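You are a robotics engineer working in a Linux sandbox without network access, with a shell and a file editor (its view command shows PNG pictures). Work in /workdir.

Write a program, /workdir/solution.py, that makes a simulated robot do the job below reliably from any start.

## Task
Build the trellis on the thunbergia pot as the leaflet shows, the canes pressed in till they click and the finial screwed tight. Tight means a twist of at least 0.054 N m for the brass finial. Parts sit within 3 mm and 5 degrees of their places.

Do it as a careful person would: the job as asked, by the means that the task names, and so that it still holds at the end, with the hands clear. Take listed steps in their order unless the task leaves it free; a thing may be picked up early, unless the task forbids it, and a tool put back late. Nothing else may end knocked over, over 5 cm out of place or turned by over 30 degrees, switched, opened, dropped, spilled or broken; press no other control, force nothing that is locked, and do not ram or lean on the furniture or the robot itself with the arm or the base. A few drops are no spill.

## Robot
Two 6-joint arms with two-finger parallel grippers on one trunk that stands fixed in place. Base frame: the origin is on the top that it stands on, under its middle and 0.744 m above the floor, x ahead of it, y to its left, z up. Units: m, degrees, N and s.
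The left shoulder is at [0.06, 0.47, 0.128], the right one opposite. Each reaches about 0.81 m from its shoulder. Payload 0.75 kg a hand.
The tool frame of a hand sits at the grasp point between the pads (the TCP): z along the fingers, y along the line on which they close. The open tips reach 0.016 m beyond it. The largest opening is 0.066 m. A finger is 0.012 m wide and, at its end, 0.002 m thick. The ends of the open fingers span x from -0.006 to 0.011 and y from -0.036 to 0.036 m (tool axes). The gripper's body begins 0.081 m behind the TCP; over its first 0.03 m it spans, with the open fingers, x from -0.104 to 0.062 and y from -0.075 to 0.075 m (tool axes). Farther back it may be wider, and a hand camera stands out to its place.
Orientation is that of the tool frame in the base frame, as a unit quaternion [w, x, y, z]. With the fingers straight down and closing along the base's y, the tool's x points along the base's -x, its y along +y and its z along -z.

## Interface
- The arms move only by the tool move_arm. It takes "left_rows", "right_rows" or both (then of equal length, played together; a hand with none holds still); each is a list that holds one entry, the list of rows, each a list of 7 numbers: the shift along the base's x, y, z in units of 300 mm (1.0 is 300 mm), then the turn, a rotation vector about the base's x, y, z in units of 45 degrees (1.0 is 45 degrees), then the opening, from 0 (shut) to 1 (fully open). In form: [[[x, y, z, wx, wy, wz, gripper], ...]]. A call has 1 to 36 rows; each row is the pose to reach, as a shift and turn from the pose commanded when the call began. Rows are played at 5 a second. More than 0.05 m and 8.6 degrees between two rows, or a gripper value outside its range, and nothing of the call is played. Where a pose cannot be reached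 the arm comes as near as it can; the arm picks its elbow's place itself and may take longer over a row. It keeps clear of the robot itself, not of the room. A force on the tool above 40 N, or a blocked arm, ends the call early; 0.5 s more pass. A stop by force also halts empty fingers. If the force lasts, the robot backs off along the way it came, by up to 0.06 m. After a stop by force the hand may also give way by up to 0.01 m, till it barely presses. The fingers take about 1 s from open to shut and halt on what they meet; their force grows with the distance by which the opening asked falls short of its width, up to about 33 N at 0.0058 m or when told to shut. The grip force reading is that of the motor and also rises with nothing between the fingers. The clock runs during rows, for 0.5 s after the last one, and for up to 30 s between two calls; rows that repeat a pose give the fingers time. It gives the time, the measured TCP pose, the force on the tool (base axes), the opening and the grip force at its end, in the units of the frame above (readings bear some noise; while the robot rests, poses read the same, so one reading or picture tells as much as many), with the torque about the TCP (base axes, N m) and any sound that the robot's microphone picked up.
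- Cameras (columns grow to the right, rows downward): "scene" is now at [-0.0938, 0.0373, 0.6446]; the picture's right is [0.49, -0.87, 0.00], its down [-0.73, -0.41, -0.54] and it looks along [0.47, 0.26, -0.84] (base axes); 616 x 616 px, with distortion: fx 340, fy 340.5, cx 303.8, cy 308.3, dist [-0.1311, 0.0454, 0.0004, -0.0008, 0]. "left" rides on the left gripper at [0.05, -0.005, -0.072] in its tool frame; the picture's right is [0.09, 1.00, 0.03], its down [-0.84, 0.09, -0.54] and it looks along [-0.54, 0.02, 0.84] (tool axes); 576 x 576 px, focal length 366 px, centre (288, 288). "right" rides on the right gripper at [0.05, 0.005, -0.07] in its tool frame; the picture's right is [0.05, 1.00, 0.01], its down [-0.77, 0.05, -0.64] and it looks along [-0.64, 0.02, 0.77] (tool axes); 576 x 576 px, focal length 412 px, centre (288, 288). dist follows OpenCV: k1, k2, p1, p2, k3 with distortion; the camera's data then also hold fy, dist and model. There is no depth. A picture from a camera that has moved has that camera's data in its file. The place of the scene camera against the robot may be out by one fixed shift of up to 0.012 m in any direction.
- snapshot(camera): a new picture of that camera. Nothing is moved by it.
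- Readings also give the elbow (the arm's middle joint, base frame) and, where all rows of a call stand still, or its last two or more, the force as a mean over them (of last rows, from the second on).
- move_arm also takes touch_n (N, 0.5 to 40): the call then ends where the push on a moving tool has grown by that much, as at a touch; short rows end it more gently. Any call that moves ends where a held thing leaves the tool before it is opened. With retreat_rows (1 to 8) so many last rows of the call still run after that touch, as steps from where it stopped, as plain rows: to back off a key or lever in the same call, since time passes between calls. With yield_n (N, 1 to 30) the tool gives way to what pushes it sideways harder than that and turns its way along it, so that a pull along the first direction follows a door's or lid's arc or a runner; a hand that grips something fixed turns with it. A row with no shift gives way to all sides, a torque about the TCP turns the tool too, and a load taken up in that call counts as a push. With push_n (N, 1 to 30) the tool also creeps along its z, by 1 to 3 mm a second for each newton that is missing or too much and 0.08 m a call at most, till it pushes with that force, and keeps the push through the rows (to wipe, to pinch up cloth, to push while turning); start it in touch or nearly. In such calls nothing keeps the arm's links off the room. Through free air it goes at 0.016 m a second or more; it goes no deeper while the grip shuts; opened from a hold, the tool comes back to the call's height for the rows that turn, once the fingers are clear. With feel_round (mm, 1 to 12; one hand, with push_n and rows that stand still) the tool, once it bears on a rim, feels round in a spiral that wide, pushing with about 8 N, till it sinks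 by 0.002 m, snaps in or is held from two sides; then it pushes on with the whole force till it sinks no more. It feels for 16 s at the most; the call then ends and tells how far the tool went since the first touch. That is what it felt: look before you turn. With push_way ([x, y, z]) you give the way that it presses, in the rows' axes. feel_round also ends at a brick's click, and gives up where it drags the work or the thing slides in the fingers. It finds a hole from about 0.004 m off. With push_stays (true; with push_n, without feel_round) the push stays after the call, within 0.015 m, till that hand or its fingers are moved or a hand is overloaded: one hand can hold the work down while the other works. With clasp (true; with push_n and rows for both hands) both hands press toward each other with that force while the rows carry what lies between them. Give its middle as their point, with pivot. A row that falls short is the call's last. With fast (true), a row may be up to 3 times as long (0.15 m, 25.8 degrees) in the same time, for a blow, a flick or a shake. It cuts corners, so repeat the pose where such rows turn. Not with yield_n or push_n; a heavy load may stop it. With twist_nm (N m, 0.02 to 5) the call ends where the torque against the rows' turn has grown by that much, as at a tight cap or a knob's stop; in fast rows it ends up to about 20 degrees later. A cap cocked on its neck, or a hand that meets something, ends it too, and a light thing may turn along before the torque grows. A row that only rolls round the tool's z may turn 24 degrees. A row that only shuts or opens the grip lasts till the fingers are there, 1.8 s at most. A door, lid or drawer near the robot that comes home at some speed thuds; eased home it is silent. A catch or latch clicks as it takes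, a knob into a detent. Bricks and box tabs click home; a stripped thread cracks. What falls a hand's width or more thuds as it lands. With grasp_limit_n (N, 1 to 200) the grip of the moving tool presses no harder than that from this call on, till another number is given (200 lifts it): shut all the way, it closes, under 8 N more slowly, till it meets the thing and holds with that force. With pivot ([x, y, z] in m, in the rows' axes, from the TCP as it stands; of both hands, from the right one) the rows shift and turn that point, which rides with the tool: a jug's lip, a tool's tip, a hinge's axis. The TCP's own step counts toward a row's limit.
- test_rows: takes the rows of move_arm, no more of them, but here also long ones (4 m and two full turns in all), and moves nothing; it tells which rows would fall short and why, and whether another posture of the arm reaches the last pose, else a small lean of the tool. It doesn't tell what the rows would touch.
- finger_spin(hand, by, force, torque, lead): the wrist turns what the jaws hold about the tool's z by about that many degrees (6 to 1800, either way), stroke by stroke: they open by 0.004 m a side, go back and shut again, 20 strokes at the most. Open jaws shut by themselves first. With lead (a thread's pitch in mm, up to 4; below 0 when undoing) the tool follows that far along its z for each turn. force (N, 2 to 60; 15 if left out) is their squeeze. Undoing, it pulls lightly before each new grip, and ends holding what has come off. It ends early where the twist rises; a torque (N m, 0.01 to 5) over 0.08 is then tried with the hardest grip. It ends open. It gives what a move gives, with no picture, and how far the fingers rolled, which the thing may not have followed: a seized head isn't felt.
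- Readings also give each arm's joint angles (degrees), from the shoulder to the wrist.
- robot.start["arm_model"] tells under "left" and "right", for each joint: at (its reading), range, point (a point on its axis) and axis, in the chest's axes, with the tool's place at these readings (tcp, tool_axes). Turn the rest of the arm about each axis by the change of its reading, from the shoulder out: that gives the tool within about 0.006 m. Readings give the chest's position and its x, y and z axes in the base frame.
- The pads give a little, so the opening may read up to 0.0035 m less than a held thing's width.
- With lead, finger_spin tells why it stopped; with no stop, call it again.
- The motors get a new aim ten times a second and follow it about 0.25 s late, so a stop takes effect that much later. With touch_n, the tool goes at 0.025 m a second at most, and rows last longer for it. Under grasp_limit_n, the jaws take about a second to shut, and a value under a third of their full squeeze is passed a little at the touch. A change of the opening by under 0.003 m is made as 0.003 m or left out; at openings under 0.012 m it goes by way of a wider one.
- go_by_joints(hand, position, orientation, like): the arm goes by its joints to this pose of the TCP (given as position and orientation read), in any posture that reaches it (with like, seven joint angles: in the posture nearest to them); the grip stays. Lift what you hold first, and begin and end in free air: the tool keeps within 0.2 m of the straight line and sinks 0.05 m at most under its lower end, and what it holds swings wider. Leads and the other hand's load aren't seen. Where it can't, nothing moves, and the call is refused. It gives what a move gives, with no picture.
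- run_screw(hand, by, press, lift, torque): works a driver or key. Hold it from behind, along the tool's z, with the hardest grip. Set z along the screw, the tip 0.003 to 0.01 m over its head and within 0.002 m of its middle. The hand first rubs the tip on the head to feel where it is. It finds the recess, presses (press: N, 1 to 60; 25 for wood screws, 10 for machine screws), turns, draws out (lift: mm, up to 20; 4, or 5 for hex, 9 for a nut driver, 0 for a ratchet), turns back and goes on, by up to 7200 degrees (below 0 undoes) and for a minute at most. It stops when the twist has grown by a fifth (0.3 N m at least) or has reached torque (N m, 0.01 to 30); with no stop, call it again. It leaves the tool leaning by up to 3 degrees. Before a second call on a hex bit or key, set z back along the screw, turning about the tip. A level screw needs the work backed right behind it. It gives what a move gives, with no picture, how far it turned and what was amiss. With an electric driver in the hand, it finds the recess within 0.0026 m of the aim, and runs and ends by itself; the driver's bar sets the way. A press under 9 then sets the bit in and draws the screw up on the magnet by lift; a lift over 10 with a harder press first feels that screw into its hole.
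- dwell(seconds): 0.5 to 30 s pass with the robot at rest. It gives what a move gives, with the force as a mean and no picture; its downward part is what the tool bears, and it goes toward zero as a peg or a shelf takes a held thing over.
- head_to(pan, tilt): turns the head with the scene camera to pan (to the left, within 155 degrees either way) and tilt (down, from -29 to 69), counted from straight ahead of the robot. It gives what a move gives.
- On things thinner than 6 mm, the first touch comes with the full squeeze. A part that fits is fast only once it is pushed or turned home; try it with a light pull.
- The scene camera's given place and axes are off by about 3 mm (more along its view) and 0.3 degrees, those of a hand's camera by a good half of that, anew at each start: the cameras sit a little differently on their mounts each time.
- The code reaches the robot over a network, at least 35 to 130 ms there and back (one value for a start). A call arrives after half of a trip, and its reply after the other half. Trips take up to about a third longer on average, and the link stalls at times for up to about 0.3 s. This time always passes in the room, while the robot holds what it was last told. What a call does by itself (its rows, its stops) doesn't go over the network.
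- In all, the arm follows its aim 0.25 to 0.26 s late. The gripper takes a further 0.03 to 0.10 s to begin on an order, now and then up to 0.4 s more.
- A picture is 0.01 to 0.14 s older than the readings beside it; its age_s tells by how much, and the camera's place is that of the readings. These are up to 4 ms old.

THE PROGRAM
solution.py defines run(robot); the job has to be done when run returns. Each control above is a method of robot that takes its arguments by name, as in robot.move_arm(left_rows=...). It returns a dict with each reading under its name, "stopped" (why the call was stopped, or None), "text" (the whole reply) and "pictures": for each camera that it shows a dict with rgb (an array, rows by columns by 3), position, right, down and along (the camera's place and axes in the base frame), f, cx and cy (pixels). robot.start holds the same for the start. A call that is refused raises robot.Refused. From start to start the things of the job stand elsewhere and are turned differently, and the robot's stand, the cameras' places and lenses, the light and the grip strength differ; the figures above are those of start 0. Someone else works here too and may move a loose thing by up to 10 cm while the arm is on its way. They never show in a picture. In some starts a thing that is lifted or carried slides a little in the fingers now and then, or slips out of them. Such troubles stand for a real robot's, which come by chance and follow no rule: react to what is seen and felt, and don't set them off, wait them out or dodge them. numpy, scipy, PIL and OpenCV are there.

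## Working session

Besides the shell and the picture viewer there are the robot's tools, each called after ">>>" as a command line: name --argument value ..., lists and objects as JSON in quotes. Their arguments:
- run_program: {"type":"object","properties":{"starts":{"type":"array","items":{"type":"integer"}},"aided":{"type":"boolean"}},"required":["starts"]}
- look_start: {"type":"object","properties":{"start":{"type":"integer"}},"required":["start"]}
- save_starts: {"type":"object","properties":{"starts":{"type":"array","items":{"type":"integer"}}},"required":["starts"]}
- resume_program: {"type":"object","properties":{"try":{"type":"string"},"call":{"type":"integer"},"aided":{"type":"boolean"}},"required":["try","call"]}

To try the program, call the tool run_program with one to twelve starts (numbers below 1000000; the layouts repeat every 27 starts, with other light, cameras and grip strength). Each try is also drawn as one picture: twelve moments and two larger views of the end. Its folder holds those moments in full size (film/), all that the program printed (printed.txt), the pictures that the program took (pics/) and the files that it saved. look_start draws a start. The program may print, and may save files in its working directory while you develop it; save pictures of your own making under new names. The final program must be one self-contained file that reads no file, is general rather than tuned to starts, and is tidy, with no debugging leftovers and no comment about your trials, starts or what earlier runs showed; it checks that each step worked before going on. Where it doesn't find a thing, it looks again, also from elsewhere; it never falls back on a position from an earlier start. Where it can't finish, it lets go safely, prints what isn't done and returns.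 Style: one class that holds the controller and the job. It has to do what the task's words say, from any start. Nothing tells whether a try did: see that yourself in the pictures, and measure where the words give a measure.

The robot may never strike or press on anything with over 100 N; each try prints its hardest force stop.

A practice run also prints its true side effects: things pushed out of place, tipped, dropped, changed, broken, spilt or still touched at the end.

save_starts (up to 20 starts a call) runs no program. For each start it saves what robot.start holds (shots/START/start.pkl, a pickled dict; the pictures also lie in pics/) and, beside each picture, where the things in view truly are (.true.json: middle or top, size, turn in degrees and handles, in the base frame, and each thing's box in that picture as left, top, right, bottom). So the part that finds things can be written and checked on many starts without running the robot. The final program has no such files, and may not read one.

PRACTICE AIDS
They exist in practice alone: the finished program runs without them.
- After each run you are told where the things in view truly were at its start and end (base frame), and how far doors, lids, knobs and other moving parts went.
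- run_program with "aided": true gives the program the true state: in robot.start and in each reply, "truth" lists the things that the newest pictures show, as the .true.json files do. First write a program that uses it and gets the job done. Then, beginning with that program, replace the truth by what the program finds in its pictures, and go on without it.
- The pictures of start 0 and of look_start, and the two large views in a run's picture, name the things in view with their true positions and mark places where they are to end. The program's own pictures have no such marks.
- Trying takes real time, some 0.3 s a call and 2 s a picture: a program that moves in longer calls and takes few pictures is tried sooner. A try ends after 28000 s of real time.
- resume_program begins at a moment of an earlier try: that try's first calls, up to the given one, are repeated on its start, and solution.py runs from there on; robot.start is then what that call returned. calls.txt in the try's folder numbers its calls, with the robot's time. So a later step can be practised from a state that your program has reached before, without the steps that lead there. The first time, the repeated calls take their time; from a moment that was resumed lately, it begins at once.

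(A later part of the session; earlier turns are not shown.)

```bash
cd /workdir/dev && cat src/4_* src/5_*
```

```text
# ---------------------------------------------------------------- pictures

def make_view(picture):
    """A picture as a camera model and one image per colour that is bright where that colour is."""
    rgb = cv2.GaussianBlur(picture["rgb"].astype(np.float32), (0, 0), 0.8)
    light = rgb.mean(axis=2)
    grey = rgb[(np.ptp(rgb, axis=2) < 0.3 * light) & (light > np.percentile(light, 55)) & (rgb.max(axis=2) < 250)]
    if len(grey) > 5000:
        white = np.median(grey, axis=0)
        rgb = rgb * (white.mean() / white)
    red, green, blue = np.moveaxis(rgb, 2, 0)
    light = rgb.mean(axis=2)
    colours = np.stack([red - (green + blue) / 2, green - red, -light - 1.5 * np.ptp(rgb, axis=2),
                        10 * ((red + green) / 2 - blue) / np.sqrt(2 * light + 20), blue, 2 * light])
    u, _, vt = np.linalg.svd(np.array([picture["right"], picture["down"], picture["along"]]).T)
    pose = shift(picture["position"])
    pose[:3, :3] = u @ vt
    leafy = cv2.resize(cv2.erode(colours[GREEN], np.ones((5, 5))), None, fx=2, fy=2) > 8
    return SimpleNamespace(rgb=rgb, colours=colours, leafy=leafy, pose=pose,
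                           focal=np.array([picture["f"], picture.get("fy", picture["f"])]),
                           centre=np.array([picture["cx"], picture["cy"]]),
                           distortion=np.array(picture.get("dist", np.zeros(5)), float))


def project(view, points):
    """Pixels of points that are given in the camera's frame."""
    xy = (points[..., :2] / points[..., 2:].clip(0.005)).clip(-3, 3)
    if view.distortion.any():
        k1, k2, p1, p2, k3 = view.distortion[:5]
        x, y = xy[..., 0], xy[..., 1]
        r2 = x * x + y * y
        radial = 1 + r2.clip(max=2) * (k1 + r2.clip(max=2) * (k2 + r2.clip(max=2) * k3))
        xy = np.stack([x * radial + 2 * p1 * x * y + p2 * (r2 + 2 * x * x),
                       y * radial + 2 * p2 * x * y + p1 * (r2 + 2 * y * y)], axis=-1)
    return xy * view.focal + view.centre


def in_picture(view, pixels, border=3):
    return ((pixels >= border) & (pixels < np.array(view.rgb.shape[1::-1]) - border)).all(axis=-1)


def outline(view, part, pose, screens, border=3):
    """The edges that a part shows among other solids (camera frame): points, normals and colours."""
    solids = placed(part.solids, pose) + screens
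    depths = np.array([np.linalg.norm(corners.mean(axis=0)) for corners, _ in solids] + [np.inf])
    kinds = np.array([GREEN if colour == LEAF else colour for _, colour in solids] + [-1])
    height, width = view.rgb.shape[:2]
    front = np.full((2 * height, 2 * width), len(solids), np.uint8)
    gap, rows = (2.0 if view.distortion.any() else 4.0), [np.zeros((0, 7))]
    for index in np.argsort(-depths[:-1]):
        corners, colour = solids[index]
        if corners[:, 2].max() < 0.02:
            continue
        pixels = project(view, corners)
        hull = cv2.convexHull(pixels.astype(np.float32), returnPoints=False).ravel()
        behind = front.copy() if colour == LEAF else None
        cv2.fillConvexPoly(front, np.int32(32 * pixels[hull]), int(index), shift=4)
        if colour == LEAF:
            front = np.where(view.leafy, front, behind)
        if index < len(part.solids):
            ahead = np.roll(hull, -1)
            sides = pixels[ahead] - pixels[hull]
            lengths = np.linalg.norm(sides, axis=1) + 1e-9
            ends = np.cumsum(lengths)
            marks = np.arange(gap / 2, ends[-1], gap)
            side = np.searchsorted(ends, marks)
            left = ((ends[side] - marks) / lengths[side])[:, None]
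            rows.append(np.c_[corners[hull[side]] * left + corners[ahead[side]] * (1 - left),
                              sides[side, ::-1] * [1, -1] / lengths[side, None],
                              np.full(len(side), colour), np.ones(len(side))])
    if len(part.rims):
        pixels, along, outward = (project(view, apply(pose, part.rims[:, :3] + step))
                                  for step in (0, 1e-4 * part.rims[:, 3:6], 1e-4 * part.rims[:, 6:9]))
        normals = (along - pixels)[:, ::-1] * [1, -1]
        normals *= (np.sign((normals * (outward - pixels)).sum(axis=1))
                    / (np.linalg.norm(normals, axis=1) + 1e-12))[:, None]
        # Where the wall under an edge shows, only the light tells the two apart.
        points = apply(pose, part.rims[:, :3])
        walled = ((part.rims[:, 6:9] @ pose[:3, :3].T) * points).sum(axis=1) < 0
        rows.append(np.c_[points, normals, np.where(walled, BRIGHT, part.rims[:, 9]), np.zeros(len(points))])
    rows = np.vstack(rows)
    points, normals, colours, silhouette = rows[:, :3], rows[:, 3:5], rows[:, 5].astype(int), rows[:, 6] > 0
    pixels = project(view, points)
    seen = in_picture(view, pixels, border) & (points[:, 2] > 0.02)
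    for step in (0.3 * gap, 0.75 * gap):
        x, y = np.rint(2 * (pixels + step * normals)).astype(int).T
        other = front[y.clip(0, 2 * height - 1), x.clip(0, 2 * width - 1)]
        seen &= depths[other] > np.linalg.norm(points, axis=1) - 0.018
        seen &= ~silhouette | ((kinds[other] != colours) & (kinds[other] != ROBOT))
    return apply(inverse(pose), points[seen]), normals[seen], colours[seen]


def find_edges(view, pixels, normals, colours, reach):
    """Where each colour falls off along its normal, within reach pixels, and whether it does at all."""
    steps = np.arange(-reach - 1, reach + 1.01, 0.5)
    line = pixels[:, None] + steps[:, None] * normals[:, None]
    values = map_coordinates(view.colours, [np.repeat(colours[:, None], len(steps), 1), line[..., 1], line[..., 0]],
                             order=1, mode="nearest")
    fall = values[:, :-2] - values[:, 2:]
    if not view.distortion.any() and BRASS in colours:
        # From close by, the rim of polished brass mirrors its surroundings, so any change of colour counts.
        rgb = cv2.remap(view.rgb, line.astype(np.float32), None, cv2.INTER_LINEAR)
        fall = (fall.clip(0) + np.linalg.norm(rgb[:, :-2] - rgb[:, 2:], axis=2)) / 2
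    before, here, after, steps = fall[:, :-2], fall[:, 1:-1], fall[:, 2:], steps[2:-2]
    merit = np.sqrt(here.clip(0)) * np.exp(-0.5 * (steps / reach)**2) * (here >= before) * (here > after) * (here > 3)
    best = np.arange(len(pixels)), merit.argmax(axis=1)
    offsets = steps[best[1]] + 0.25 * (before - after)[best] / (before - 2 * here + after)[best].clip(max=-1e-6)
    return pixels + offsets.clip(-reach, reach)[:, None] * normals, merit[best] > 0


def slide_outline(view, pixels, normals, colours, reach):
    """The pixels after the shift and zoom, within reach, that lays them best on the picture's edges."""
    slopes = np.zeros((*view.colours.shape, 2), np.float32)
    for colour in np.unique(colours):
        smooth = cv2.GaussianBlur(view.colours[colour], (0, 0), 1.5)
        slopes[colour] = np.dstack([cv2.Sobel(smooth, -1, 1, 0), cv2.Sobel(smooth, -1, 0, 1)]) / 8
    slopes[:, [0, -1]] = slopes[:, :, [0, -1]] = 0
    steps = np.arange(-int(reach), reach + 1, 2).astype(int)
    shifts = np.stack(np.meshgrid(steps, steps), axis=-1).reshape(-1, 1, 2)
    some, middle, best = slice(None, None, 1 + len(pixels) // 250), pixels.mean(axis=0), (-np.inf, pixels)
    for zoom in (1.0, 0.97, 1.03, 0.94, 1.06)[:5 if reach > 40 else 3]:
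        zoomed = middle + zoom * (pixels - middle)
        x, y = np.moveaxis((np.rint(zoomed[some]).astype(int) + shifts).clip(0, slopes.shape[1] - 1), 2, 0)
        merit = np.tanh(-(slopes[colours[some], y, x] * normals[some]).sum(axis=2) / 4).sum(axis=1)
        if merit.max() > best[0]:
            best = merit.max(), zoomed + shifts[merit.argmax()]
    return best[1]


def fit(view, part, guess, doubt, screens=()):
    """Fits a part's outline near a guessed pose in the camera's frame, whose covariance is doubt.

    Gives the pose, the share of the outline that was found and the fit's normal equations.
    """
    prior = np.diag(np.full(7, 1 / 0.4**2))
    prior[:6, :6] = inverse(doubt)
    state, screens = np.zeros(7), list(screens)
    result = SimpleNamespace(pose=guess, share=0.0, count=0, surprise=0.0)

    def pixels_at(points, change):
        return project(view, apply(guess @ from_vector(state[:6] + change), points))

    slope = jacobian(lambda change: pixels_at(part.bulk[:, :3], change), 6)[1]
    reach = min(110, 3 * np.sqrt(np.median(np.einsum("pai,ij,paj->pa", slope, doubt, slope).max(axis=1))))
    reaches = (4, 3, 2, 2) if view.distortion.any() else (9, 6, 4, 2.5, 2)
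    if reach > reaches[0]:
        points, normals, colours = outline(view, part, guess, screens, -reach / 2)
        if len(points) < 10:
            return result
        goal = slide_outline(view, pixels_at(points, 0), normals, colours, reach)
        for _ in range(3):
            miss, slope = jacobian(lambda change: (pixels_at(points, change) - goal).ravel(), 6)
            weighted = slope.T * 5 / len(points)
            state[:6] -= np.linalg.solve(weighted @ slope + prior[:6, :6], weighted @ miss + prior[:6, :6] @ state[:6])
    for reach in reaches:
        points, normals, colours = outline(view, part, guess @ from_vector(state), screens)
        if len(points) < 10:
            return result
        goal, found = find_edges(view, pixels_at(points, 0), normals, colours, reach)
        for _ in range(2):
            # The seventh unknown is by how many pixels blur and shadow swell the outline.
            miss, slope = jacobian(lambda change: ((pixels_at(points, change[:6]) - goal) * normals).sum(axis=1)
                                   + state[6] + change[6], 7)
            weighted = slope.T * found / (1 + (2.5 * miss / reach)**2)**2 * min(2.5, 150 / len(points))
            state -= np.linalg.solve(weighted @ slope + prior, weighted @ miss + prior @ state)
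    pose = guess @ from_vector(state)
    miss, slope = jacobian(lambda change: ((project(view, apply(pose @ from_vector(change), points)) - goal)
                                           * normals).sum(axis=1) + state[6] + change[6], 7)
    good = found & (abs(miss) < np.maximum(1.0, part.blur * view.focal[0] / apply(pose, points)[:, 2]))
    weighted = slope.T * found / (1 + (miss / 0.8)**2)**2 * min(2.5, 150 / len(points))
    hessian, gradient = weighted @ slope, weighted @ miss
    swell = hessian[:6, 6] / (hessian[6, 6] + prior[6, 6])
    return SimpleNamespace(pose=pose, share=good.mean(), count=good.sum(), pixels=pixels_at(points, 0), good=good,
                           surprise=state[:6] @ prior[:6, :6] @ state[:6],
                           hessian=hessian[:6, :6] - np.outer(swell, hessian[6, :6]),
                           gradient=gradient[:6] - swell * (gradient[6] + prior[6, 6] * state[6]))


def scan(view, camera, part, floor, screens):
    """The likeliest poses of a part on a floor (a pose that also scales it), as (merit, pose).

    The picture, less the screens, is laid on level planes, where the part's marks are tried at each place.
    """
    cell, image = 0.003, view.colours[part.colour] / part.contrast
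    for corners, _ in screens:
        if corners[:, 2].min() > 0.02:
            cv2.fillConvexPoly(image, cv2.convexHull(np.int32(project(view, corners))), np.nan)
    grid = np.moveaxis(np.mgrid[-0.3:1.05:cell, -0.6:0.75:cell, :1], 0, -1)[:, :, 0]
    ground, planes = apply(inverse(camera), grid), {}

    def sample(point):
        height = round(point[2] / cell)
        if height not in planes:
            points = ground + height * cell * camera[2, :3]
            pixels = np.where(points[..., 2:] > 0.02, project(view, points), -9).astype(np.float32)
            planes[height] = cv2.remap(image, pixels, None, cv2.INTER_LINEAR, borderValue=np.nan)
        return np.roll(planes[height], -np.rint(point[:2] / cell).astype(int), axis=(0, 1))

    tries = [(angle, size) for angle in part.headings for size in part.sizes]
    best, which = np.zeros(grid.shape[:2], np.float32), np.zeros(grid.shape[:2], int)
    for index, (angle, size) in enumerate(tries):
        merit = sum(cv2.patchNaNs((sample(inside) - sample(outside)).clip(-1, 1), 0)
                    for inside, outside in apply(floor @ turn("z", angle), size * part.marks)) / len(part.marks)
        best, which = np.maximum(best, merit), np.where(merit > best, index, which)
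    peaks = np.argwhere((best == cv2.dilate(best, np.ones((15, 15)))) & (best > 0.4))
    return [(best[x, y], shift(grid[x, y] + floor[:3, 3]) @ turn("z", tries[which[x, y]][0]))
            for x, y in sorted(peaks, key=lambda peak: -best[tuple(peak)])[:6]]


# ---------------------------------------------------------------- the controller

def spread(shifts, turns):
    """Standard deviations of a pose, from millimetres and degrees."""
    return np.r_[np.broadcast_to(shifts, 3) / 1000, np.radians(np.broadcast_to(turns, 3))]


ARM_DOUBT = np.r_[np.radians([2.0] * 6), 0.03, 0.05, 0.1]
WANDER, FLEX, SLIDE = spread(0.6, 0.2), spread(1.5, 0.7), spread([3, 0.3, 4], [1, 7, 1])
SLACK = np.radians([0.15, 0.9, 0.45, 0.1, 0.2, 0.15])
ON_TABLE, IN_BLOCK = spread([7, 7, 0.3], [0.2, 0.2, 10]), spread([2, 2, 0.5], [1, 1, 0.1])
PERCHED = spread([1, 1, 3], [2, 2, 1])
TAKE_SPARE, RELEASE_SPARE = 0.013, 0.008
FENCE_SIDES, FENCE_MARGIN = around(36), 0.18
LOOSE, ATTEMPTS = ("table", "block"), 7


class TrellisBuilder:
    """Does the job. Whatever doesn't go as planned raises a RuntimeError, on which its step is tried anew."""

    def __init__(self, robot):
        self.robot, self.read = robot, robot.start
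        self.opening = dict.fromkeys(HANDS, FULL_OPENING)
        self.slack, self.way = dict.fromkeys(HANDS, SLACK), dict.fromkeys(HANDS, np.zeros(6))
        self.mount = {hand: inverse(self.read_tool(hand)) @ make_view(robot.start["pictures"][hand]).pose
                      for hand in HANDS}
        self.things = {name: SimpleNamespace(part=KIT.get(name, CANE), support=None) for name in [*KIT, *CANES]}
        self.extent = (np.array([*SHOULDER.values()]) @ FENCE_SIDES.T).max(axis=0)
        self.calibrated, self.working, self.aim, self.failed_aims, self.doubted = set(), None, None, [], None
        self.clicks, self.clicked, self.screwed, self.next_seat, self.pot_heading = 0, [], 0.0, CANE_SEATS[0], 0.0
        self.chance = np.random.default_rng(0)
        self.slots, self.state, self.covariance = {}, np.zeros(0), np.zeros((0, 0))
        self.renew("scale", [0.05], 0.97)
        self.renew("table", [0.006], -0.005)
        self.renew("scene camera", spread(7, 0.4))
        for hand in HANDS:
            self.renew(hand + " joints", ARM_DOUBT)
            self.renew(hand + " camera", spread(2, 0.3))
            self.renew(hand + " wander", WANDER)

    # One Kalman filter holds the errors of arms and cameras and the pose of every part.

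    def renew(self, name, deviations, value=0.0):
        """Starts an estimate afresh."""
        if name not in self.slots:
            self.slots[name] = len(self.state) + np.arange(len(deviations))
            self.state = np.pad(self.state, (0, len(deviations)))
            self.covariance = np.pad(self.covariance, (0, len(deviations)))
        self.fade(name, deviations, 0.0)
        self.state[self.slots[name]] = value

    def fade(self, name, deviations, kept):
        slot = self.slots[name]
        self.state[slot] *= kept
        self.covariance[slot] *= kept
        self.covariance[:, slot] *= kept
        self.loosen(name, np.sqrt(1 - kept**2) * np.array(deviations))

    def loosen(self, name, deviations):
        self.covariance[self.slots[name], self.slots[name]] += np.square(deviations)

    def value(self, name):
        return self.state[self.slots[name]]

    @property
    def scale(self):
        return self.value("scale")[0]

    @property
    def table(self):
        return self.value("table")[0]

    def read_tool(self, hand):
        pose = shift(self.read[hand + "_position"])
        pose[:3, :3] = Rotation.from_quat(np.roll(self.read[hand + "_orientation"], -1)).as_matrix()
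        return pose

    def joints(self, hand):
        return backward(hand, self.read_tool(hand))[0]

    def tools_at(self, hand, joints):
        """Where the tool truly is at rows of read joint angles."""
        true = joints + joint_errors(joints, self.value(hand + " joints"))
        return forward(hand, true)[0] @ from_vector(self.value(hand + " wander"))

    def joints_for(self, hand, tools):
        """Rows of read joint angles that truly bring the tool to these poses."""
        joints = true = backward(hand, tools @ inverse(from_vector(self.value(hand + " wander"))))
        for _ in range(2):
            joints = true - joint_errors(joints, self.value(hand + " joints"))
        return np.where(true[:, 2:3] < np.radians(16), -np.pi, joints)

    def tool(self, hand):
        return self.tools_at(hand, self.joints(hand))[0]

    def camera(self, name, view):
        error = from_vector(self.value(name + " camera"))
        if name == "scene":
            return shift(error[:3, 3]) @ view.pose @ shift(-error[:3, 3]) @ error
        return self.tools_at(name, backward(name, view.pose @ inverse(self.mount[name])))[0] @ self.mount[name] @ error

    def frame(self, support):
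        if support == "table":
            return shift(0, 0, self.table)
        return self.tool(support) if support in HANDS else self.pose(support)

    def pose(self, name):
        thing = self.things[name]
        return self.frame(thing.support) @ thing.pivot @ from_vector(self.value(name)) @ thing.rest

    def put(self, name, support, pose, deviations):
        """Notes that a thing rests on the table, on another thing or in a hand."""
        thing, local = self.things[name], inverse(self.frame(support)) @ pose
        thing.support, thing.pivot = support, np.eye(4) if support in HANDS else shift(local[:3, 3])
        thing.rest = inverse(thing.pivot) @ local
        self.renew(name, deviations)

    def lose(self, name):
        if name == "pot" and self.base(name):
            self.pot_heading = heading(self.pose(name)[:3, 0])
        for other, thing in self.things.items():
            if other == name or thing.support == name == "block":
                thing.support = None

    def base(self, name):
        """The table or the hand that bears a thing in the end; None while the thing is lost."""
        return self.base(self.things[name].support) if name in self.things else name

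    def held(self, hand):
        return next((name for name, thing in self.things.items() if thing.support == hand), None)

    def middle(self, name):
        return apply(self.sized(self.pose(name)), self.things[name].part.bulk[:, :3].mean(axis=0))

    def resting(self, part):
        return self.sized(np.eye(4)) @ part.rest @ inverse(self.sized(np.eye(4)))

    def sized(self, pose):
        """A pose that also scales a model to the kit's size."""
        return pose @ np.diag([self.scale] * 3 + [1])

    def seen_from(self, camera, view, name):
        """A thing's pose in the camera's frame, in a world shrunk so that the kit has its nominal size."""
        pose = inverse(self.camera(camera, view)) @ self.pose(name)
        pose[:3, 3] /= self.scale
        return pose

    def linearised(self, camera, view, name, origin):
        """How a thing's pose in the camera differs from origin, and how that changes with the state."""
        names, link = ["scale", "table"], name
        while link in self.things:
            names, link = names + [link], self.things[link].support
        names += [slot for slot in self.slots if slot.split()[0] in (camera, link) and slot != "table"]
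        used, state = np.concatenate([self.slots[slot] for slot in names]), self.state

        def difference(change):
            self.state = state.copy()
            self.state[used] += change
            return to_vector(inverse(origin) @ self.seen_from(camera, view, name))

        slope = np.zeros((6, len(state)))
        miss, slope[:, used] = jacobian(difference, len(used))
        self.state = state
        return miss, slope

    def screens(self, camera, view, name=None):
        """The solids that may hide a thing, or else all known solids, in the frame that seen_from uses."""
        solids = [] if camera == "scene" else placed(
            [(corners, ROBOT) for corners in finger_hulls(self.read[camera + "_opening"])], self.tool(camera))
        for other in filter(self.base, self.things):
            own = [] if name and other in (name, "block", "leaflet") else self.things[other].part.solids
            if other == "pot":
                beside = name != "pot" and (not name or self.things[name].support in LOOSE)
                own = PLANT + (POT_BODY if beside else [])
            solids += placed(own, self.sized(self.pose(other)))
        return placed(solids, inverse(self.sized(self.camera(camera, view))))

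    def match(self, camera, view, name):
        guess = self.seen_from(camera, view, name)
        slope = self.linearised(camera, view, name, guess)[1]
        doubt = slope @ self.covariance @ slope.T + np.diag(spread(0.3, 0.2)**2)
        part = self.things[name].part
        if part is CANE and self.things[name].support != "block" and not self.sits(name, self.next_seat, 0.008, 0.008):
            part = BARE_CANE
        found = fit(view, part, guess, doubt, self.screens(camera, view, name))
        found.merit = found.share * (found.count >= 10 and found.surprise < 40)
        return found

    def measure(self, camera, view, name):
        """Looks for a thing near where it should be; if it is there, all estimates learn from it."""
        found = self.match(camera, view, name)
        if found.merit > 0.55:
            self.learn(camera, view, name, found)
        return found.merit > 0.55

    def learn(self, camera, view, name, found):
        before = self.state
        for _ in range(2):
            miss, slope = self.linearised(camera, view, name, found.pose)
            doubt = slope @ self.covariance @ slope.T + np.diag(spread(0.15, 0.1)**2)
            gain = self.covariance @ slope.T @ inverse(np.eye(6) + found.hessian @ doubt)
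            self.state = before - gain @ (found.hessian @ (miss + slope @ (before - self.state)) + found.gradient)
        self.covariance = self.covariance - gain @ found.hessian @ slope @ self.covariance
        self.covariance = (self.covariance + self.covariance.T) / 2

    def look(self, camera):
        return make_view(self.robot.snapshot(camera=camera)["pictures"][camera])

    def observe(self, hand, *names):
        """Measures what a hand holds, which may have slid, and these things, of which the last must be in its place."""
        view, held = self.look(hand), self.held(hand)
        if held:
            firm, bulk = self.covariance.copy(), self.things[held].part.bulk[:, :3]
            self.loosen(held, SLIDE)
            change = apply(self.match(hand, view, held).pose, bulk) - apply(self.seen_from(hand, view, held), bulk)
            if np.linalg.norm(change, axis=1).max() < 0.002:
                self.covariance = firm
            if not self.measure(hand, view, held):
                self.loosen(held, 2 * SLIDE)
                require(self.measure(hand, view, held), f"the {held} doesn't show in the {hand} hand")
        seen = [self.measure(hand, view, name) for name in names]
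        if names and not seen[-1]:
            self.doubted = names[-1]
            raise RuntimeError(f"the {names[-1]} doesn't show where it was")
```

```bash
cd /workdir/dev && cat src/6_* src/7_*
```

```text
    # Moving

    def call(self, control, **arguments):
        before = {hand: self.joints(hand) for hand in HANDS}
        self.read = getattr(self.robot, control)(**arguments)
        self.clicks += any(sound in self.read["text"] for sound in ("snap", "click"))
        for hand in HANDS:
            gone, held = np.linalg.norm(self.joints(hand) - before[hand]), self.held(hand)
            self.fade(hand + " wander", WANDER, np.exp(-gone / 0.7))
            if held and self.read[hand + "_opening"] < 0.002:
                self.lose(held)
                raise RuntimeError(f"the {held} slipped out of the {hand} hand")
            if held and gone > 0.001:
                self.loosen(held, spread([0.2, 0.02, 0.3], [0.05, 0.4, 0.05]))
        return self.read

    def play(self, hand, tools, start=None, **options):
        """Plays read poses as rows that count from the present reading."""
        start, tools = self.read_tool(hand) if start is None else start, np.array(tools)
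        turns = Rotation.from_matrix(tools[:, :3, :3] @ start[:3, :3].T).as_rotvec(degrees=True)
        rows = np.c_[(tools[:, :3, 3] - start[:3, 3]) / 0.3, turns / 45,
                     np.full(len(tools), self.opening[hand] / FULL_OPENING)]
        reply = self.call("move_arm", **{hand + "_rows": [rows.tolist()]}, **options)
        require(not reply["stopped"], f"the {hand} arm was stopped: {reply['stopped']}")
        require("out of reach" not in reply["text"], f"the {hand} arm fell short of its aim")

    def follow(self, hand, waypoints, step=0.03):
        """Goes through rows of joint angles.

        Friction keeps each joint short of its command, so one that turns back first takes up that slack.
        """
        first, slack, former = self.joints(hand), self.slack[hand], self.way[hand]
        here, way, path = first, former, [first + slack * former]
        for waypoint in waypoints:
            before, way = way, np.where(abs(waypoint - here) > 0.0005, np.sign(waypoint - here), way)
            for goal in (here, waypoint)[int((way == before).all()):]:
                path += list(between(hand, path[-1], goal + slack * way, 0.03 if goal is here else step))
            here = waypoint
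        self.way[hand], tools = np.zeros(6), forward(hand, path + path[-1:] * 2)[0]
        for start in range(0, len(tools) - 1, 21):
            self.play(hand, tools[start + 1:start + 22], tools[start])
        if abs(here - first).max() < 0.3:
            overshoot = (self.joints(hand) - here).clip(-0.01, 0.01) * (way - former)
            self.slack[hand] = (slack - overshoot / 12).clip(SLACK / 3, 3 * SLACK)
        self.way[hand] = way

    def line(self, hand, goal, step=0.015):
        """Moves the tool straight to a true pose nearby."""
        start = self.tool(hand)
        change = to_vector(inverse(start) @ goal)
        shares = np.linspace(0, 1, 2 + int(np.linalg.norm(change[:3]) / step))[1:]
        joints = self.joints_for(hand, np.array([start @ from_vector(share * change) for share in shares]))
        self.follow(hand, joints[margins(joints) > -4])

    def rise(self, hand, height):
        self.line(hand, shift(height * UP) @ self.tool(hand))

    def back_off(self, hand):
        self.line(hand, self.tool(hand) @ shift(0, 0, -0.045))

    def settle(self, hand, goal, point=(0, 0, 0), within=0.0006):
        """Moves on until a point of the tool lies where the goal pose has it."""
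        for move in range(11):
            self.line(hand, goal)
            miss = np.linalg.norm((apply(self.tool(hand), point) - apply(goal, point)) * [1, 1, 0.4])
            if miss < within + 0.0001 * move:
                break
        require(miss < within + 0.003, f"the {hand} hand doesn't get to its aim")

    def set_opening(self, hand, opening):
        self.opening[hand] = opening
        self.play(hand, [self.read_tool(hand)] * 2)

    def push(self, hand, force, seconds=2.0, **options):
        self.way[hand] = np.zeros(6)
        self.play(hand, [self.read_tool(hand)] * int(5 * seconds), push_n=force, push_way=[0, 0, -1], **options)

    # Planning

    def posts(self, without=None):
        """Everything that stands in the way, as upright posts."""
        rows = [[0, 0, 10, -1, self.table], MAST, ARM_BASES]
        for name, thing in self.things.items():
            if self.base(name) == "table" and name != without:
                bulk = thing.part.bulk[-1:] if thing.part is CANE and lean(self.pose(name)) < 10 else thing.part.bulk
                points, radii = apply(self.sized(self.pose(name)), bulk[:, :3]), self.scale * bulk[:, 3]
                rows.append(np.c_[points[:, :2], radii, -np.ones(len(bulk)), points[:, 2] + radii])
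        return np.vstack(rows)

    def room(self, hand, joints, posts, opening, load=()):
        """The least gap between the arm, with the balls of its load, and the posts, for rows of joint angles.

        Gaps count for less at the bulky parts, whose places are less sure than the fingers'.
        Walls aren't seen, so the hand also keeps within a fence around the places where the kit has stood.
        """
        tools, limbs = forward(hand, joints + joint_errors(joints, self.value(hand + " joints")))
        bulk = np.vstack([hand_balls(opening), *load])
        points = bulk[:, :3] @ np.swapaxes(tools[:, :3, :3], 1, 2) + tools[:, None, :3, 3]
        fence = ((self.extent + FENCE_MARGIN - points @ FENCE_SIDES.T).min(axis=2) - bulk[:, 3]).min(axis=1)
        radii = np.r_[bulk[:, 3], LIMB_RADII]
        free = (gaps(np.hstack([points, limbs]), posts) - radii) * (0.018 / radii).clip(max=1)
        return np.minimum(fence, free.min(axis=1))

    def load(self, hand):
        name = self.held(hand)
        if not name:
            return ()
        bulk = self.things[name].part.bulk
        return np.c_[apply(inverse(self.tool(hand)) @ self.sized(self.pose(name)), bulk[:, :3]), bulk[:, 3]]

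    def rate(self, hand, tools, posts, opening, lead=0.045):
        """A cost for each tool pose; infinite unless the arm can be there, and above and behind it by lead."""
        joints = np.array([self.joints_for(hand, poses)
                           for poses in (tools, shift(lead * UP) @ tools, tools @ shift(-lead * UP))])
        margin = margins(joints).min(axis=0)
        able = (margin > 0) & (abs(joints - joints[0]).max(axis=(0, 2)) < 0.8)
        room = np.zeros(len(tools))
        for rows in joints[::-1] if lead else joints[:1]:
            room[able] = self.room(hand, rows[able], posts, opening)
            able &= room > 0.001
        costs = np.full(len(tools), np.inf)
        costs[able] = (3 * np.exp(-room[able] / 0.005) + 2 * np.exp(-margin[able] / 8)
                       + 3 * np.exp(-(np.degrees(joints[0, able, 4]) - 14) / 12))
        for failed, aim in self.failed_aims:
            costs += 2 * (failed == hand) * np.exp(-(((tools - aim) / [0.7, 0.7, 0.7, 0.1])**2).sum(axis=(1, 2)))
        return np.where(costs < 8, costs, np.inf)

    def best(self, hand, tools, costs):
        """The index of the tool pose that costs least, the way to it included."""
        require(np.isfinite(costs).any(), f"the {hand} arm finds no pose for its next move")
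        return (costs + 0.2 * abs(self.joints_for(hand, tools) - self.joints(hand)).max(axis=1)).argmin()

    def route(self, hand, goal):
        """Waypoints to these joint angles that keep the arm and its load clear of everything."""
        start, posts, load = self.joints(hand), self.posts(), self.load(hand)
        opening = max(self.opening[hand], self.read[hand + "_opening"])
        ends = self.room(hand, np.array([start, goal]), posts, opening, load)

        def raised(joints, height):
            """The same wrist, higher and where need be nearer to the shoulder."""
            tool = shift(height * UP) @ forward(hand, joints)[0][0]
            wrist = tool[:3, 3] - HAND_LENGTH * tool[:3, 2] - SHOULDER[hand]
            tool[:2, 3] -= wrist[:2] * max(0, 1 - np.sqrt(max(0.01, 0.585**2 - wrist[2]**2)) / np.hypot(*wrist[:2]))
            return backward(hand, tool)[0]

        def tried(vias):
            """By how much a way falls short of the gap that it should keep, its least gap, and its waypoints."""
            waypoints = np.vstack([np.clip(vias, JOINT_LOW, JOINT_HIGH), goal])
            path = np.vstack([between(hand, a, b, 0.015) for a, b in zip([start, *waypoints], waypoints)])
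            tools = forward(hand, np.vstack([start, path]))[0][:, :3, 3]
            gone = np.cumsum(np.linalg.norm(np.diff(tools, axis=0), axis=1))
            wanted = np.minimum(0.025, np.minimum(ends[0] + 0.2 * gone, ends[1] + 0.2 * (gone[-1] - gone)) - 0.002)
            room = self.room(hand, path, posts, opening, load)
            return ((wanted - room) / (room.clip(0) + 0.004)).max(), room.min(), waypoints

        options = [np.linspace(start, goal, 4)[1:3]] + [[raised(start, up), raised(goal, down)] for up, down in sorted(
            ((up, down) for up in (0.03, 0.08, 0.16, 0.25) for down in (0.03, 0.08, 0.16, 0.25)), key=sum)]
        high = [np.r_[joints[0], np.radians([-25, 75]), joints[3:]] for joints in (start, goal)]
        options += [[raised(start, up), *high, raised(goal, up)] for up in (0.04, 0.1, 0.2)]
        shortfall, gap, waypoints = tried(options.pop(0))
        for _ in range(300):
            if shortfall <= (0 if options else 0.3):
                break
            nudge = self.chance.normal(0, 0.25 * self.chance.random(), waypoints[:-1].shape)
            other = tried(options.pop(0) if options else waypoints[:-1] + nudge)
            if other[0] < shortfall:
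                shortfall, gap, waypoints = other
        require(gap > min(0.004, *ends) - 0.004, f"the {hand} arm finds no free way")
        return waypoints

    def travel(self, hand, goal):
        """Takes the tool to a true pose, with the other arm out of the way."""
        if self.working not in (None, hand):
            self.park(self.working)
        self.working, self.aim = hand, (hand, goal)
        joints = self.joints_for(hand, goal)[0]
        require(margins(joints) > -4, f"the {hand} arm doesn't reach its aim")
        self.follow(hand, self.route(hand, joints))

    def park(self, hand):
        folded = np.radians([[swing, -40, 105, 0, 112, 0] for swing in (0, -15, 15, -30, 30)])
        room = self.room(hand, folded, self.posts(), FULL_OPENING, self.load(hand))
        goal = folded[room.clip(max=0.06).argmax()]
        if abs(goal - self.joints(hand)).max() > 0.1:
            self.follow(hand, self.route(hand, goal))
        self.working = None if self.working == hand else self.working

    def viewpoints(self, hand, point, distance, slant=0):
        """Tool poses from which the hand's camera sees a point, and costs that favour this distance and slant."""
        angles, tilts, extras = np.mgrid[0:360:15, 0:61:15, 0:0.19:0.06].reshape(3, -1)
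        tools = np.array([shift(point) @ turn("z", angle) @ from_above(tilt) @ shift(-CAMERA_IN_TOOL - far * SIGHT_LINE)
                          for angle, tilt, far in zip(angles, tilts, distance + extras)])
        costs = self.rate(hand, tools, self.posts() + [0, 0, 0.025, 0, 0.025], FULL_OPENING, 0.0)
        rays = np.linspace(point, tools[:, :3, 3] + tools[:, :3, :3] @ CAMERA_IN_TOOL, 11, axis=1)[:, 3:]
        return tools, costs + abs(tilts - slant) / 30 + 12 * extras + 2 * (gaps(rays, self.posts()).min(axis=1) < 0.01)

    def switch_cost(self, hand):
        return 0.3 * (hand != self.working) + 0.5 * (hand not in self.calibrated)

    def grip_costs(self, name, poses, grips, spare, askew):
        """For each hand, pose, grip and spin, the cost of holding a thing there, the jaws opening by spare."""
        part = self.things[name].part
        tools = np.reshape(poses, (-1, 1, 1, 4, 4)) @ np.array(
            [[turn("z", spin) @ shift(self.scale * way.hold) @ way.tool for spin in part.spins] for way in grips])
        slope = abs(tools[..., 2, 1]) - abs(tools[..., 2, 1]).min(axis=2, keepdims=True)
        level = slope < askew
        costs = np.full((len(HANDS), *level.shape), np.inf)
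        for hand, own in zip(HANDS, costs):
            own[level] = self.rate(hand, tools[level], self.posts(name), self.scale * part.width + spare)
        return costs + 6 * slope

    def placing_costs(self, name, poses):
        """For each hand, pose and grip, the cost of putting a thing there."""
        grips = self.things[name].part.grips
        return self.grip_costs(name, poses, grips, RELEASE_SPARE, 0.1).min(axis=3) + [way.cost for way in grips]

    def taking_costs(self, name, grips):
        """For each hand, grip and spin, the cost of taking a thing from where it is."""
        costs = self.grip_costs(name, self.pose(name), grips, TAKE_SPARE, 0.4)[:, 0]
        return costs + np.array([self.switch_cost(hand) for hand in HANDS])[:, None, None]

    def stopovers(self, name, seat):
        """Free poses of a thing on the table, their costs by hand and grip, and the cost of going on to its seat."""
        part = self.things[name].part
        spots = np.mgrid[-0.1:0.7:0.05, -0.5:0.6:0.05, :1].reshape(3, -1).T + self.table * UP
        size = np.linalg.norm(apply(part.rest, part.bulk[:, :3])[:, :2], axis=1).max()
        free = gaps(spots, self.posts(name)[1:]) - size
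        spots = spots[(spots @ FENCE_SIDES.T < self.extent).all(axis=1) & (free > 0.045)]
        poses = np.array([shift(spot) @ turn("z", angle) @ self.resting(part)
                          for spot in spots for angle in range(0, 360, 45)])
        costs = self.placing_costs(name, poses)
        return poses, costs, (costs + self.placing_costs(name, seat)).min(axis=(0, 2))

    # Finding things

    def find(self, camera, view, name, support, poses, deviations):
        """Notes a thing at the one of these poses where its outline fits best, if it fits at any."""
        fits = []
        for pose in poses:
            self.put(name, support, pose, deviations)
            fits.append(self.match(camera, view, name))
        found, pose = max(zip(fits, poses), key=lambda pair: pair[0].merit)
        if found.merit < self.things[name].part.sure:
            self.things[name].support = None
            return False
        # A place on the table was guessed from this same picture, so the guess itself tells nothing.
        self.put(name, support, pose, deviations + (support == "table") * spread([50, 50, 0], 0))
        self.learn(camera, view, name, found)
        self.extent = np.maximum(self.extent, FENCE_SIDES @ self.middle(name))
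        return True

    def sightings(self, camera, view, part, height=0.0):
        """The likeliest places of a part at this height over the table, as (merit, pose)."""
        floor = self.sized(shift((self.table + self.scale * height) * UP))
        return scan(view, self.camera(camera, view), part, floor, self.screens(camera, view))

    def vacant(self, pose):
        return all(np.linalg.norm((self.pose(name) - pose)[:3, 3]) > 0.02 for name in filter(self.base, CANES))

    def search(self, camera, view):
        """Looks in one picture for everything that is lost."""
        for name in self.lost():
            if name == "leaflet":
                for merit, pose in self.sightings(camera, view, LEAFLET)[:1]:
                    if merit > LEAFLET.sure:
                        self.put(name, "table", pose, np.zeros(6))
            else:
                any(self.find(camera, view, name, *guess) for guess in self.guesses(camera, view, self.things[name].part))

    def guesses(self, camera, view, part):
        """Where a lost part may be, the likeliest first, as (support, poses, deviations)."""
        seat = self.next_seat
        if seat.part is part and self.base(seat.support) and self.vacant(self.pose_of(seat)):
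            yield seat.support, [self.pose_of(seat)], PERCHED
        if part is CANE and self.base("block"):
            for hole in filter(self.vacant, map(shift, apply(self.sized(self.pose("block")), BLOCK_HOLES))):
                yield "block", [hole], IN_BLOCK
        for _, pose in self.sightings(camera, view, part):
            angles = (0, -20, 20, 160, 180, 200) if lean(part.rest) > 30 else (0, -5, 5)
            if part is POT:
                pose = pose @ turn("z", 90 * round((self.pot_heading - heading(pose[:3, 0])) / 90))
            yield "table", [pose @ turn("z", angle) @ self.resting(part) for angle in angles], ON_TABLE

    def look_at(self, point, distance, slant=0):
        """Takes the camera of the free hand that gets there best to a point; gives that hand and its view."""
        options = {hand: self.viewpoints(hand, point, distance, slant) for hand in HANDS if not self.held(hand)}
        hand = min(options, key=lambda hand: options[hand][1].min() + self.switch_cost(hand))
        tool = options[hand][0][self.best(hand, *options[hand])]
        self.calibrate(hand)
        self.opening[hand] = FULL_OPENING
        self.travel(hand, tool)
        return hand, self.look(hand)

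    def outlooks(self):
        """More and more views of the table: from the turned head, then from the hands."""
        pan, tilt = self.robot.start["head pan, tilt"]
        for aside, down in ((-35, 66), (35, 66), (0, tilt)):
            self.call("head_to", pan=pan + aside, tilt=down)
            self.search("scene", self.look("scene"))
        for name in filter(self.base, ("pot", "block")):
            for way in around(4):
                if self.lost():
                    with suppress(RuntimeError):
                        self.search(*self.look_at(self.pose(name)[:3, 3] + 0.15 * way, 0.3))

    def lost(self):
        return [name for name, thing in self.things.items() if not thing.support]

    def survey(self):
        """Takes both arms out of the way, checks where the loose things are and finds the lost ones."""
        for hand in sorted(HANDS, key=lambda hand: hand != self.working):
            self.park(hand)
        view = self.look("scene")
        for name, thing in self.things.items():
            if name != "leaflet" and (thing.support in LOOSE or name == self.doubted and self.base(name)):
                self.loosen(name, spread([2, 2, 0], [0, 0, 2]) if thing.support in LOOSE else PERCHED)
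                if not self.measure("scene", view, name):
                    self.lose(name)
        self.doubted = None
        self.search("scene", view)
        if self.lost():
            self.outlooks()

    def calibrate(self, hand):
        """Looks at the pot with the wrist rolled three ways, which tells the errors of this arm and its camera."""
        rolls = [np.inf]
        for distance in (0.27, 0.22, 0.2) if hand not in self.calibrated else ():
            require(self.base("pot"), "the pot isn't found")
            tools, costs = self.viewpoints(hand, apply(self.pose("pot"), SOCKET_TOP * self.scale * UP), distance)
            fresh = abs(self.joints_for(hand, tools)[:, 5:] - rolls).min(axis=1).clip(max=1.1)
            self.opening[hand] = FULL_OPENING
            self.travel(hand, tools[self.best(hand, tools, costs - 4 * fresh)])
            self.observe(hand, "pot")
            rolls.append(self.joints(hand)[5])
        self.calibrated.add(hand)

    def inspect(self, name):
        """Tells from close by how a lying thing is turned."""
        hand, view = self.look_at(self.middle(name), 0.2)
        middle = shift(self.middle(name))
        poses = [middle @ turn("z", angle) @ inverse(middle) @ self.pose(name) for angle in range(0, 360, 30)]
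        require(self.find(hand, view, name, "table", poses, ON_TABLE), f"the {name} doesn't show where it was")
```

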